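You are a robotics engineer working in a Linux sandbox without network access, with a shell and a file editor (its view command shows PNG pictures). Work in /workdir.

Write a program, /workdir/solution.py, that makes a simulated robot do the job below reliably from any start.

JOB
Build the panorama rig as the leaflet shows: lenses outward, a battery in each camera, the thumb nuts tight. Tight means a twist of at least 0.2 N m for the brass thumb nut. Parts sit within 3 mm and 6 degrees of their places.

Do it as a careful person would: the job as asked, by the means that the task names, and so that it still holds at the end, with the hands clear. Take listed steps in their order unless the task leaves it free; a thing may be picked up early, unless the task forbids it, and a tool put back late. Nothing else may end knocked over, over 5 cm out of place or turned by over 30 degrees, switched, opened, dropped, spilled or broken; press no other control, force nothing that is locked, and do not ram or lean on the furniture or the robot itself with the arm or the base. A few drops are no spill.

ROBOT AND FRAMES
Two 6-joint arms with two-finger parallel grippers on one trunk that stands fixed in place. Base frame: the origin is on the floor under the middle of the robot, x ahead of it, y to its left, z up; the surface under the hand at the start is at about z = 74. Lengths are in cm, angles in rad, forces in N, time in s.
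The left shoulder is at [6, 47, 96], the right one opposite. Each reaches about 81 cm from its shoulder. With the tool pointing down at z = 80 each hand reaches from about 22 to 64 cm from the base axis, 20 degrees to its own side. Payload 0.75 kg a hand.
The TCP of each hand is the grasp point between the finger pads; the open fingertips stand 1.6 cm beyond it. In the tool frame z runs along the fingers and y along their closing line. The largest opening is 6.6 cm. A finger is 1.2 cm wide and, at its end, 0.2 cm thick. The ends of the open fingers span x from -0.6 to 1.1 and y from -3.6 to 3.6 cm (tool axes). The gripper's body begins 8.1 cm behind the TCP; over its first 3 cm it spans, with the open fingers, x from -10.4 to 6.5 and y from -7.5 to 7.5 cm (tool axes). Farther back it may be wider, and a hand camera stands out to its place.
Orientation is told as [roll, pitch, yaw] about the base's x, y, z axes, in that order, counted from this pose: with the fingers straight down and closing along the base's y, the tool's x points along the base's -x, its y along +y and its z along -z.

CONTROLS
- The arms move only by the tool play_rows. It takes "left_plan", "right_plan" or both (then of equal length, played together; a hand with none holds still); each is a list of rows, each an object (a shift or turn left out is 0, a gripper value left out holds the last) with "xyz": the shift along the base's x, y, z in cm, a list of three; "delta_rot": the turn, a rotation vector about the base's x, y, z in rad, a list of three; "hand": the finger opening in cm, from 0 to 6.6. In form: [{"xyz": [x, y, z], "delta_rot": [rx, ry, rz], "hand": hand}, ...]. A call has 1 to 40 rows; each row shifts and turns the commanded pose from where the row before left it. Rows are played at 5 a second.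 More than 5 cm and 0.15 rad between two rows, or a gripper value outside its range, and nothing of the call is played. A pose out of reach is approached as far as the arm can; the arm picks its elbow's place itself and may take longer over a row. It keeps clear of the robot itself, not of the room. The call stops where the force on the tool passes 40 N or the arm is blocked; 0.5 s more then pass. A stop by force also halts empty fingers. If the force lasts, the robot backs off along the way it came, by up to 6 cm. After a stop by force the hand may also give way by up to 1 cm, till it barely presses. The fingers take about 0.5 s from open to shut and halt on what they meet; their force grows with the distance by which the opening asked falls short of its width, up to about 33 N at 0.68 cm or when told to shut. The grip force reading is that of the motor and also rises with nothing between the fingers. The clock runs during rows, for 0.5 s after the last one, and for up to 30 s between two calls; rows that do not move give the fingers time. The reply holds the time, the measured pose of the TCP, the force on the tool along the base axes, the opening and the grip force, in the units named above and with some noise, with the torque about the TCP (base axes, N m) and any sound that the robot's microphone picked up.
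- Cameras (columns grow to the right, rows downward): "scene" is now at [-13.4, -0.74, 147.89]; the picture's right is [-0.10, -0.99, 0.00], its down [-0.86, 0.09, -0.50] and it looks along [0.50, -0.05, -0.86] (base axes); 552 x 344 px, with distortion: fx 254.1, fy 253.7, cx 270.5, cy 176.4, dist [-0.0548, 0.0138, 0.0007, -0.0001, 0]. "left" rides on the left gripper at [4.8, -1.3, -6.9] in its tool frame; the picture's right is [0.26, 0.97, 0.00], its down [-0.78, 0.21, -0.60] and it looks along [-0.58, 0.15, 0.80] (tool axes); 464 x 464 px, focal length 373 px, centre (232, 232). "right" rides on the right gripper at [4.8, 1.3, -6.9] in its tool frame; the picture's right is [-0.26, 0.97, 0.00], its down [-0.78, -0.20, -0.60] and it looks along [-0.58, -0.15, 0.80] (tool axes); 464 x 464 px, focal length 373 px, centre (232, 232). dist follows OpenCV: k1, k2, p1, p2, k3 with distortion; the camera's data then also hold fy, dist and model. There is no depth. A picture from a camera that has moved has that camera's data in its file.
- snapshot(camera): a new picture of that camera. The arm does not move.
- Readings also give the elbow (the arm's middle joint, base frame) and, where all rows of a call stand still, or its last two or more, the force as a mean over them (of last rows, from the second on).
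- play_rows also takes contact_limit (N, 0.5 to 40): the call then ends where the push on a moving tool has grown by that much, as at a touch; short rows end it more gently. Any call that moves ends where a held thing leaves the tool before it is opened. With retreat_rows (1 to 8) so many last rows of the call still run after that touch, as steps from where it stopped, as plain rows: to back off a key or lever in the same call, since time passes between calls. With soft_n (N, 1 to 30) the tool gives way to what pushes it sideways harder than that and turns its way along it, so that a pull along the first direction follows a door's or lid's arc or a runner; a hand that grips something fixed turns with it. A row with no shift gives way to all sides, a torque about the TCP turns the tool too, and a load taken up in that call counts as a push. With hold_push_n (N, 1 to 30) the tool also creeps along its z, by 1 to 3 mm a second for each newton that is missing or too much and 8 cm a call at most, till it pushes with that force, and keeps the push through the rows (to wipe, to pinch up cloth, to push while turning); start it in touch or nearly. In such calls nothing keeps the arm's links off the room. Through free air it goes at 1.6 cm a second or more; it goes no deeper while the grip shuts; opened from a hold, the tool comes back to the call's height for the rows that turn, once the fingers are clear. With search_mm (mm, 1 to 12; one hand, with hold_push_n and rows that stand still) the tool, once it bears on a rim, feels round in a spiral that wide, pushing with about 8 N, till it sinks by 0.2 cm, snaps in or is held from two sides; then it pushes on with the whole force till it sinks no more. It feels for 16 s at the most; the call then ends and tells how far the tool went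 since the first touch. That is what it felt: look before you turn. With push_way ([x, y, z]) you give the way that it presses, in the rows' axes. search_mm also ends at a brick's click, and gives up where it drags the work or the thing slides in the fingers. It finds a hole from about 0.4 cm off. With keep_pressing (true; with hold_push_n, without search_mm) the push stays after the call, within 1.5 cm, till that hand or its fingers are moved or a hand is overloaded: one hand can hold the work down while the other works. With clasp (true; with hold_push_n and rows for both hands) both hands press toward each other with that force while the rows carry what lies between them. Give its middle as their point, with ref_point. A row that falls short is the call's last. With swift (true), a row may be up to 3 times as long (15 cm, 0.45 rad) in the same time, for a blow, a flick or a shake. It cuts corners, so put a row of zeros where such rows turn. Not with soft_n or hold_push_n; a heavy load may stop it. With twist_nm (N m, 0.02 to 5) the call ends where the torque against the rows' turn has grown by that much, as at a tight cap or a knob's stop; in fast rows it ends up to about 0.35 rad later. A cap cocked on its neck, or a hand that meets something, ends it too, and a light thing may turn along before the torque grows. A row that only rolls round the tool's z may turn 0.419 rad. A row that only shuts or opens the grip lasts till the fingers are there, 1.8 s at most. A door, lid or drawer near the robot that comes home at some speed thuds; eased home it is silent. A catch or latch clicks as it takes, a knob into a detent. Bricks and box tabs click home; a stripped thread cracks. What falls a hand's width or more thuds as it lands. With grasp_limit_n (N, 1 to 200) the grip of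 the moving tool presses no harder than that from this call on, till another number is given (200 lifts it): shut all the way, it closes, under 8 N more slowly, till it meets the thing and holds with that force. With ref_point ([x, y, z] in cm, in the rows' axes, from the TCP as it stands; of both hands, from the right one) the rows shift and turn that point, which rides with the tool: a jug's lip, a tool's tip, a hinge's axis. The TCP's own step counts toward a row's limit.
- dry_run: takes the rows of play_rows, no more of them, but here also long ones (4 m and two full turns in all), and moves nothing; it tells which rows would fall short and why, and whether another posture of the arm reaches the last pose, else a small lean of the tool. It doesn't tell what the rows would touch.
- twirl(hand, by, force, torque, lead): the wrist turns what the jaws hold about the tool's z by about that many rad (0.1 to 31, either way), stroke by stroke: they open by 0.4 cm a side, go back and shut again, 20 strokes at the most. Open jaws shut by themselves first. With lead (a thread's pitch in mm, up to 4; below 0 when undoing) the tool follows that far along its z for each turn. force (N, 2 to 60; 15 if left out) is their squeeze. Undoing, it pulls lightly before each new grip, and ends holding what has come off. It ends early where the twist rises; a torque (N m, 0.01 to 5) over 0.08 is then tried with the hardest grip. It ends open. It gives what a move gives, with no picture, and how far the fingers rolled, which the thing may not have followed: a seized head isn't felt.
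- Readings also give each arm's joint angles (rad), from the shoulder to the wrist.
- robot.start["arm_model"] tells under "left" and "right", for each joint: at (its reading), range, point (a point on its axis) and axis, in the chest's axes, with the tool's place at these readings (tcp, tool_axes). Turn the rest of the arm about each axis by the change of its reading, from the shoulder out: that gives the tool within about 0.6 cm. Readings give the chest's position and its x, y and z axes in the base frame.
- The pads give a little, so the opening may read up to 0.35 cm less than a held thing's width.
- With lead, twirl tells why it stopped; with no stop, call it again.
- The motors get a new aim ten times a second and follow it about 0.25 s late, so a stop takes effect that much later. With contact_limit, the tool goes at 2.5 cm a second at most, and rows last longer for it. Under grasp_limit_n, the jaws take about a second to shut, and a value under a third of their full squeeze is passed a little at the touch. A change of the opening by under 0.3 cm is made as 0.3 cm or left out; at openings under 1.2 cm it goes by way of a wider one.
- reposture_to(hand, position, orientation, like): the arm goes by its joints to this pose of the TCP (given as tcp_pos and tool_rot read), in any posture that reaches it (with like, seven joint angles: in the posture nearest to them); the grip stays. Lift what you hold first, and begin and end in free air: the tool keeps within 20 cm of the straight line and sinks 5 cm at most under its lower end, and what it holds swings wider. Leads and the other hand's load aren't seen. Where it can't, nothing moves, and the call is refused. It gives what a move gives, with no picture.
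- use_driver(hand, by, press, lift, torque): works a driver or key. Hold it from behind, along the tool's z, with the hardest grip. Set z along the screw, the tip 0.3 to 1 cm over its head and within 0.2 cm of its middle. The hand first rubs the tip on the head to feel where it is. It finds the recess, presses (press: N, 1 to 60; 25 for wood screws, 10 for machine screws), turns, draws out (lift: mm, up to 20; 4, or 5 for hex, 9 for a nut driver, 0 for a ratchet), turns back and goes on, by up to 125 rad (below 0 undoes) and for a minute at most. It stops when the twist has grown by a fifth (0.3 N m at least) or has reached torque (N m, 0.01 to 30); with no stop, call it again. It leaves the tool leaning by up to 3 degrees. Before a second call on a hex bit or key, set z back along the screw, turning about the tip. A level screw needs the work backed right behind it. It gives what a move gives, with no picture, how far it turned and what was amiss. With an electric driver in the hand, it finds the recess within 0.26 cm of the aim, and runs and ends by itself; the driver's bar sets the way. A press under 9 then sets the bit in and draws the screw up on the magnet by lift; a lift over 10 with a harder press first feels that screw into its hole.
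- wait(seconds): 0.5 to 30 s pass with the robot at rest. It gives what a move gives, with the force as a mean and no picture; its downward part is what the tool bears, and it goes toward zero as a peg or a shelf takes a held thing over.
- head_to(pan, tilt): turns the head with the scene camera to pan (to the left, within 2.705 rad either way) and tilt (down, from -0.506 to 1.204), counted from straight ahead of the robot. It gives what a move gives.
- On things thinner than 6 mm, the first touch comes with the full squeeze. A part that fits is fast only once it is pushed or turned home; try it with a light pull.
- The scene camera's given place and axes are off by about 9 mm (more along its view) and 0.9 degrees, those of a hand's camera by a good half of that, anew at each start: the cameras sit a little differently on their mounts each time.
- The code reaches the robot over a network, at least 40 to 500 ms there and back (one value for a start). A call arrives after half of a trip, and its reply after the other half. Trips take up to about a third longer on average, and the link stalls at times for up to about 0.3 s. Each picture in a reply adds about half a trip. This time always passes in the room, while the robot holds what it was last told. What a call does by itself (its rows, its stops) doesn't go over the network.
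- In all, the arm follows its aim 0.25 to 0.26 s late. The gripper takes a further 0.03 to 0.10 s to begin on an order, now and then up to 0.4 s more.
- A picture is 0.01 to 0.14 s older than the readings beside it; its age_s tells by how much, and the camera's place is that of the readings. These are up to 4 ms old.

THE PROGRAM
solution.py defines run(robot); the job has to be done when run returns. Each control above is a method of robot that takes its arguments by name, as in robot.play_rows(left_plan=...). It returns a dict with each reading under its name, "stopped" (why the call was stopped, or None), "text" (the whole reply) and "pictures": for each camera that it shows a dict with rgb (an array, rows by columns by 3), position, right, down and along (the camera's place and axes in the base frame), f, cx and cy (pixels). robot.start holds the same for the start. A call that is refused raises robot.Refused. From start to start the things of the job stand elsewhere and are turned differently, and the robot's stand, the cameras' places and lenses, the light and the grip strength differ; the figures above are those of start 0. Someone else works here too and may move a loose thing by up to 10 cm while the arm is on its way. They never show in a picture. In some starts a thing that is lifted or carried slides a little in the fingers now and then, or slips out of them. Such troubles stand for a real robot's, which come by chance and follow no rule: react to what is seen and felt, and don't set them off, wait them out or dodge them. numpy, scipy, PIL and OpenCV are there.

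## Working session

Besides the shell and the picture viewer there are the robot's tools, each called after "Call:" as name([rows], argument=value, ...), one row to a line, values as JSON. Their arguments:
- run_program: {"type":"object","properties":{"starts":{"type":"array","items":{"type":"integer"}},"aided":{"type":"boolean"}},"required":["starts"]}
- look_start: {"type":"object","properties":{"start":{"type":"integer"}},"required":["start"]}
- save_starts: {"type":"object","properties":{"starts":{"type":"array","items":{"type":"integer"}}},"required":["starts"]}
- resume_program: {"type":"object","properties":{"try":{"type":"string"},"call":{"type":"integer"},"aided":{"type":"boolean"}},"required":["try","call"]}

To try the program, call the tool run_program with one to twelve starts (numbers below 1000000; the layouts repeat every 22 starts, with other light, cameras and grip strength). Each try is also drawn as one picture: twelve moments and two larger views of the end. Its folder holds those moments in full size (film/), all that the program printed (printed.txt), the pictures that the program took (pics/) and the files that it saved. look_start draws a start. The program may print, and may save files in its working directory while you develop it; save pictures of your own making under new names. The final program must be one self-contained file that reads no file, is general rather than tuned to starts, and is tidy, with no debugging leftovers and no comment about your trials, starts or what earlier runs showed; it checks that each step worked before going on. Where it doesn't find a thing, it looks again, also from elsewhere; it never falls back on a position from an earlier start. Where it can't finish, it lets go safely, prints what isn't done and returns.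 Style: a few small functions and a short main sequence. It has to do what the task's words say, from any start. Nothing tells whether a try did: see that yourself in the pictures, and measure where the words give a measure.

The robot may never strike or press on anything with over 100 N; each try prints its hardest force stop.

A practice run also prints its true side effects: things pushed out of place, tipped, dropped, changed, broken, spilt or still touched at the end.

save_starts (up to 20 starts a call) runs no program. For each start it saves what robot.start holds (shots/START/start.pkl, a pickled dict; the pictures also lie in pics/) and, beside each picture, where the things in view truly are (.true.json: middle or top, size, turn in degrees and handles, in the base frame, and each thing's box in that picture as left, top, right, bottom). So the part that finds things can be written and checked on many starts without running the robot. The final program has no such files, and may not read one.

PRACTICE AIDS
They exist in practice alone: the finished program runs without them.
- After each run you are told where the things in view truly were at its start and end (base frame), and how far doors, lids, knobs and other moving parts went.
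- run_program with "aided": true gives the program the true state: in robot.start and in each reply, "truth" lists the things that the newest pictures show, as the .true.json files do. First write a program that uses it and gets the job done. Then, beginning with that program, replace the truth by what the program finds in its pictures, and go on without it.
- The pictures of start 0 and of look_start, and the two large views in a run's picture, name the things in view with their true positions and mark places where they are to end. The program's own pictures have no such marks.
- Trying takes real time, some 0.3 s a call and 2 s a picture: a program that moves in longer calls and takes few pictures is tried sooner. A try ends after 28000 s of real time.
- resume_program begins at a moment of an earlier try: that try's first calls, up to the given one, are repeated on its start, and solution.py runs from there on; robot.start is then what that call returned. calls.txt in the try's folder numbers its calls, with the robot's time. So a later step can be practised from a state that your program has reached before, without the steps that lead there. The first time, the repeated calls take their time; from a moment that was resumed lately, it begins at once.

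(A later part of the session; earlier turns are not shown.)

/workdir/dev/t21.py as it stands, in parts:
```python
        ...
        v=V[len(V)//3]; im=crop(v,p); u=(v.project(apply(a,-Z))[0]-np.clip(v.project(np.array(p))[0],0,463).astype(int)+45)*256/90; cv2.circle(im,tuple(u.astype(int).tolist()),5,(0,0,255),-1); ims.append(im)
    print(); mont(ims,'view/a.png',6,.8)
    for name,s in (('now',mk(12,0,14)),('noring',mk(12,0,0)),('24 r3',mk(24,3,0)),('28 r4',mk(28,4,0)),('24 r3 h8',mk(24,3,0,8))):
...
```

View /workdir/runs/038_start42/film.png

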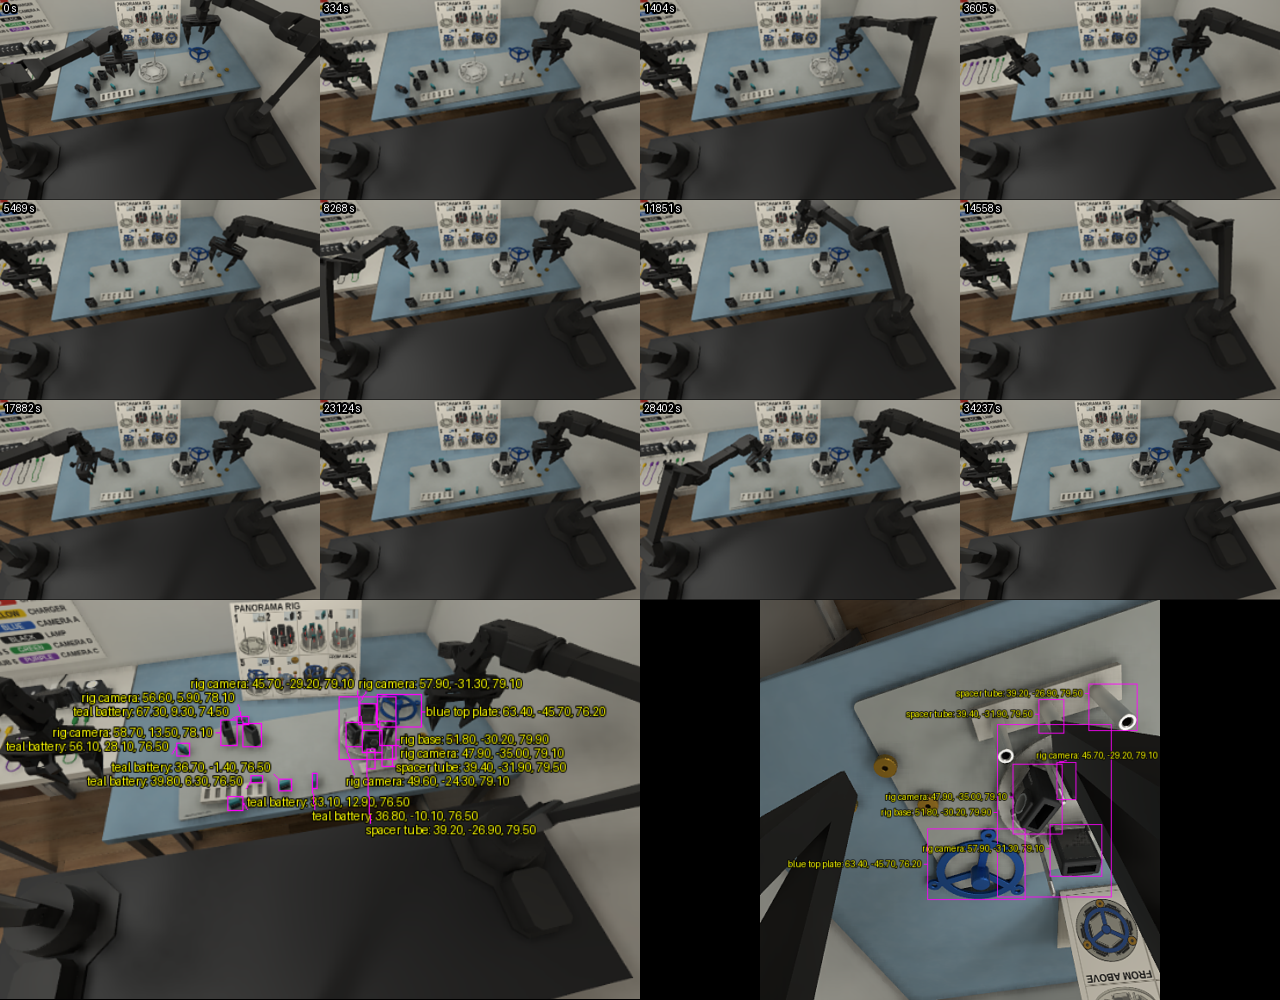

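```bash
cd /workdir; cmp solution.py runs/037_start78/solution.py && echo "solution.py is the file of run 037"; diff -q solution.py runs/038_start42/solution.py; grep -c "the held thing left" runs/038_start20/log.txt runs/038_start42/log.txt; grep -h "STOP" runs/038_start20/log.txt runs/038_start42/log.txt | cut -c1-130; python3 - <<'E'
import cv2,glob,numpy as np,os
rows=[]
for s in (21,66,67,68,70,71,72,74,76,77,78):
    fs=sorted(glob.glob(f'runs/037_start{s}/pics/*right.png'),key=lambda f:int(os.path.basename(f).split('_')[0]))
    a=cv2.imread(f'runs/037_start{s}/film.png')[600:1000,760:1160]
    b=cv2.imread(sorted(glob.glob(f'runs/037_start{s}/film/*.png'))[-1]); h,w=b.shape[:2]
    hsv=cv2.cvtColor(b,cv2.COLOR_BGR2HSV); m=np.float32((hsv[...,0]>100)&(hsv[...,0]<120)&(hsv[...,1]>150)&(hsv[...,2]>50)); m[:,:w//2-30]=0
    y,x=np.unravel_index(cv2.GaussianBlur(m,(0,0),10).argmax(),m.shape); r=w//14
    b=cv2.resize(np.pad(b,((r,r),(r,r),(0,0)))[y+5:y+2*r+5,x:x+2*r],(240,240),interpolation=cv2.INTER_CUBIC)
    im=np.hstack([b,cv2.resize(cv2.imread(fs[-1]),(240,240))]); cv2.putText(im,str(s),(4,20),0,.7,(0,255,255),2); rows.append(im)
rows.append(np.zeros_like(rows[0]))
cv2.imwrite('view/a.png',np.vstack([np.hstack(rows[k:k+3]) for k in range(0,12,3)]))
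E
```

```text
solution.py is the file of run 037
Files solution.py and runs/038_start42/solution.py differ
runs/038_start20/log.txt:0
runs/038_start42/log.txt:0
[267] STOP left stopped in row 9 (left hand): the force on the tool passed its limit at 40 N (the readings are from after the stop
```

View /workdir/view/a.png

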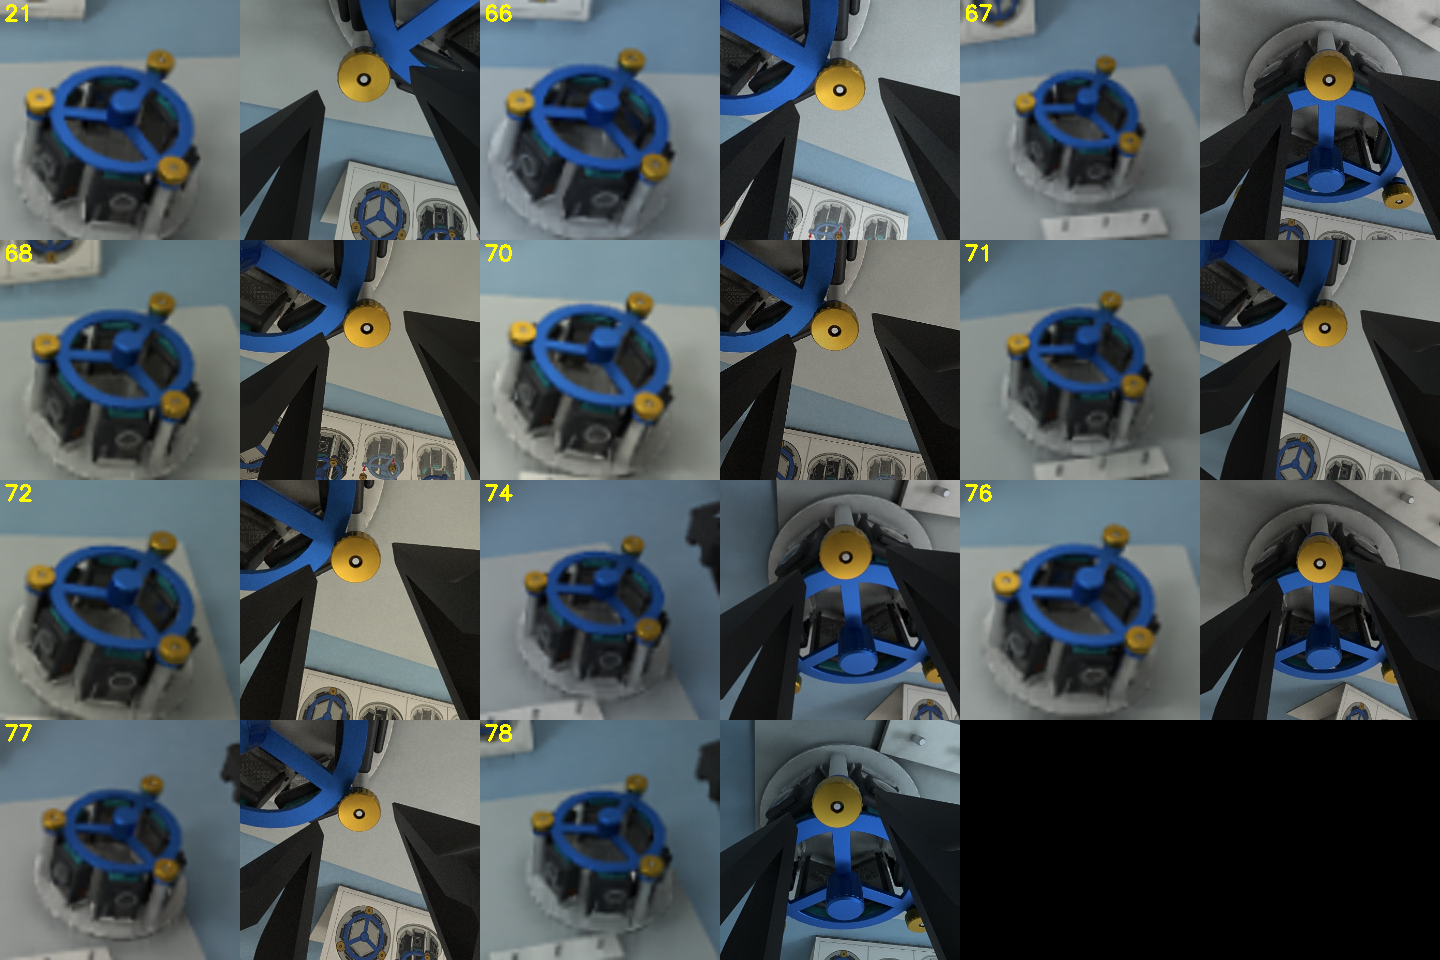

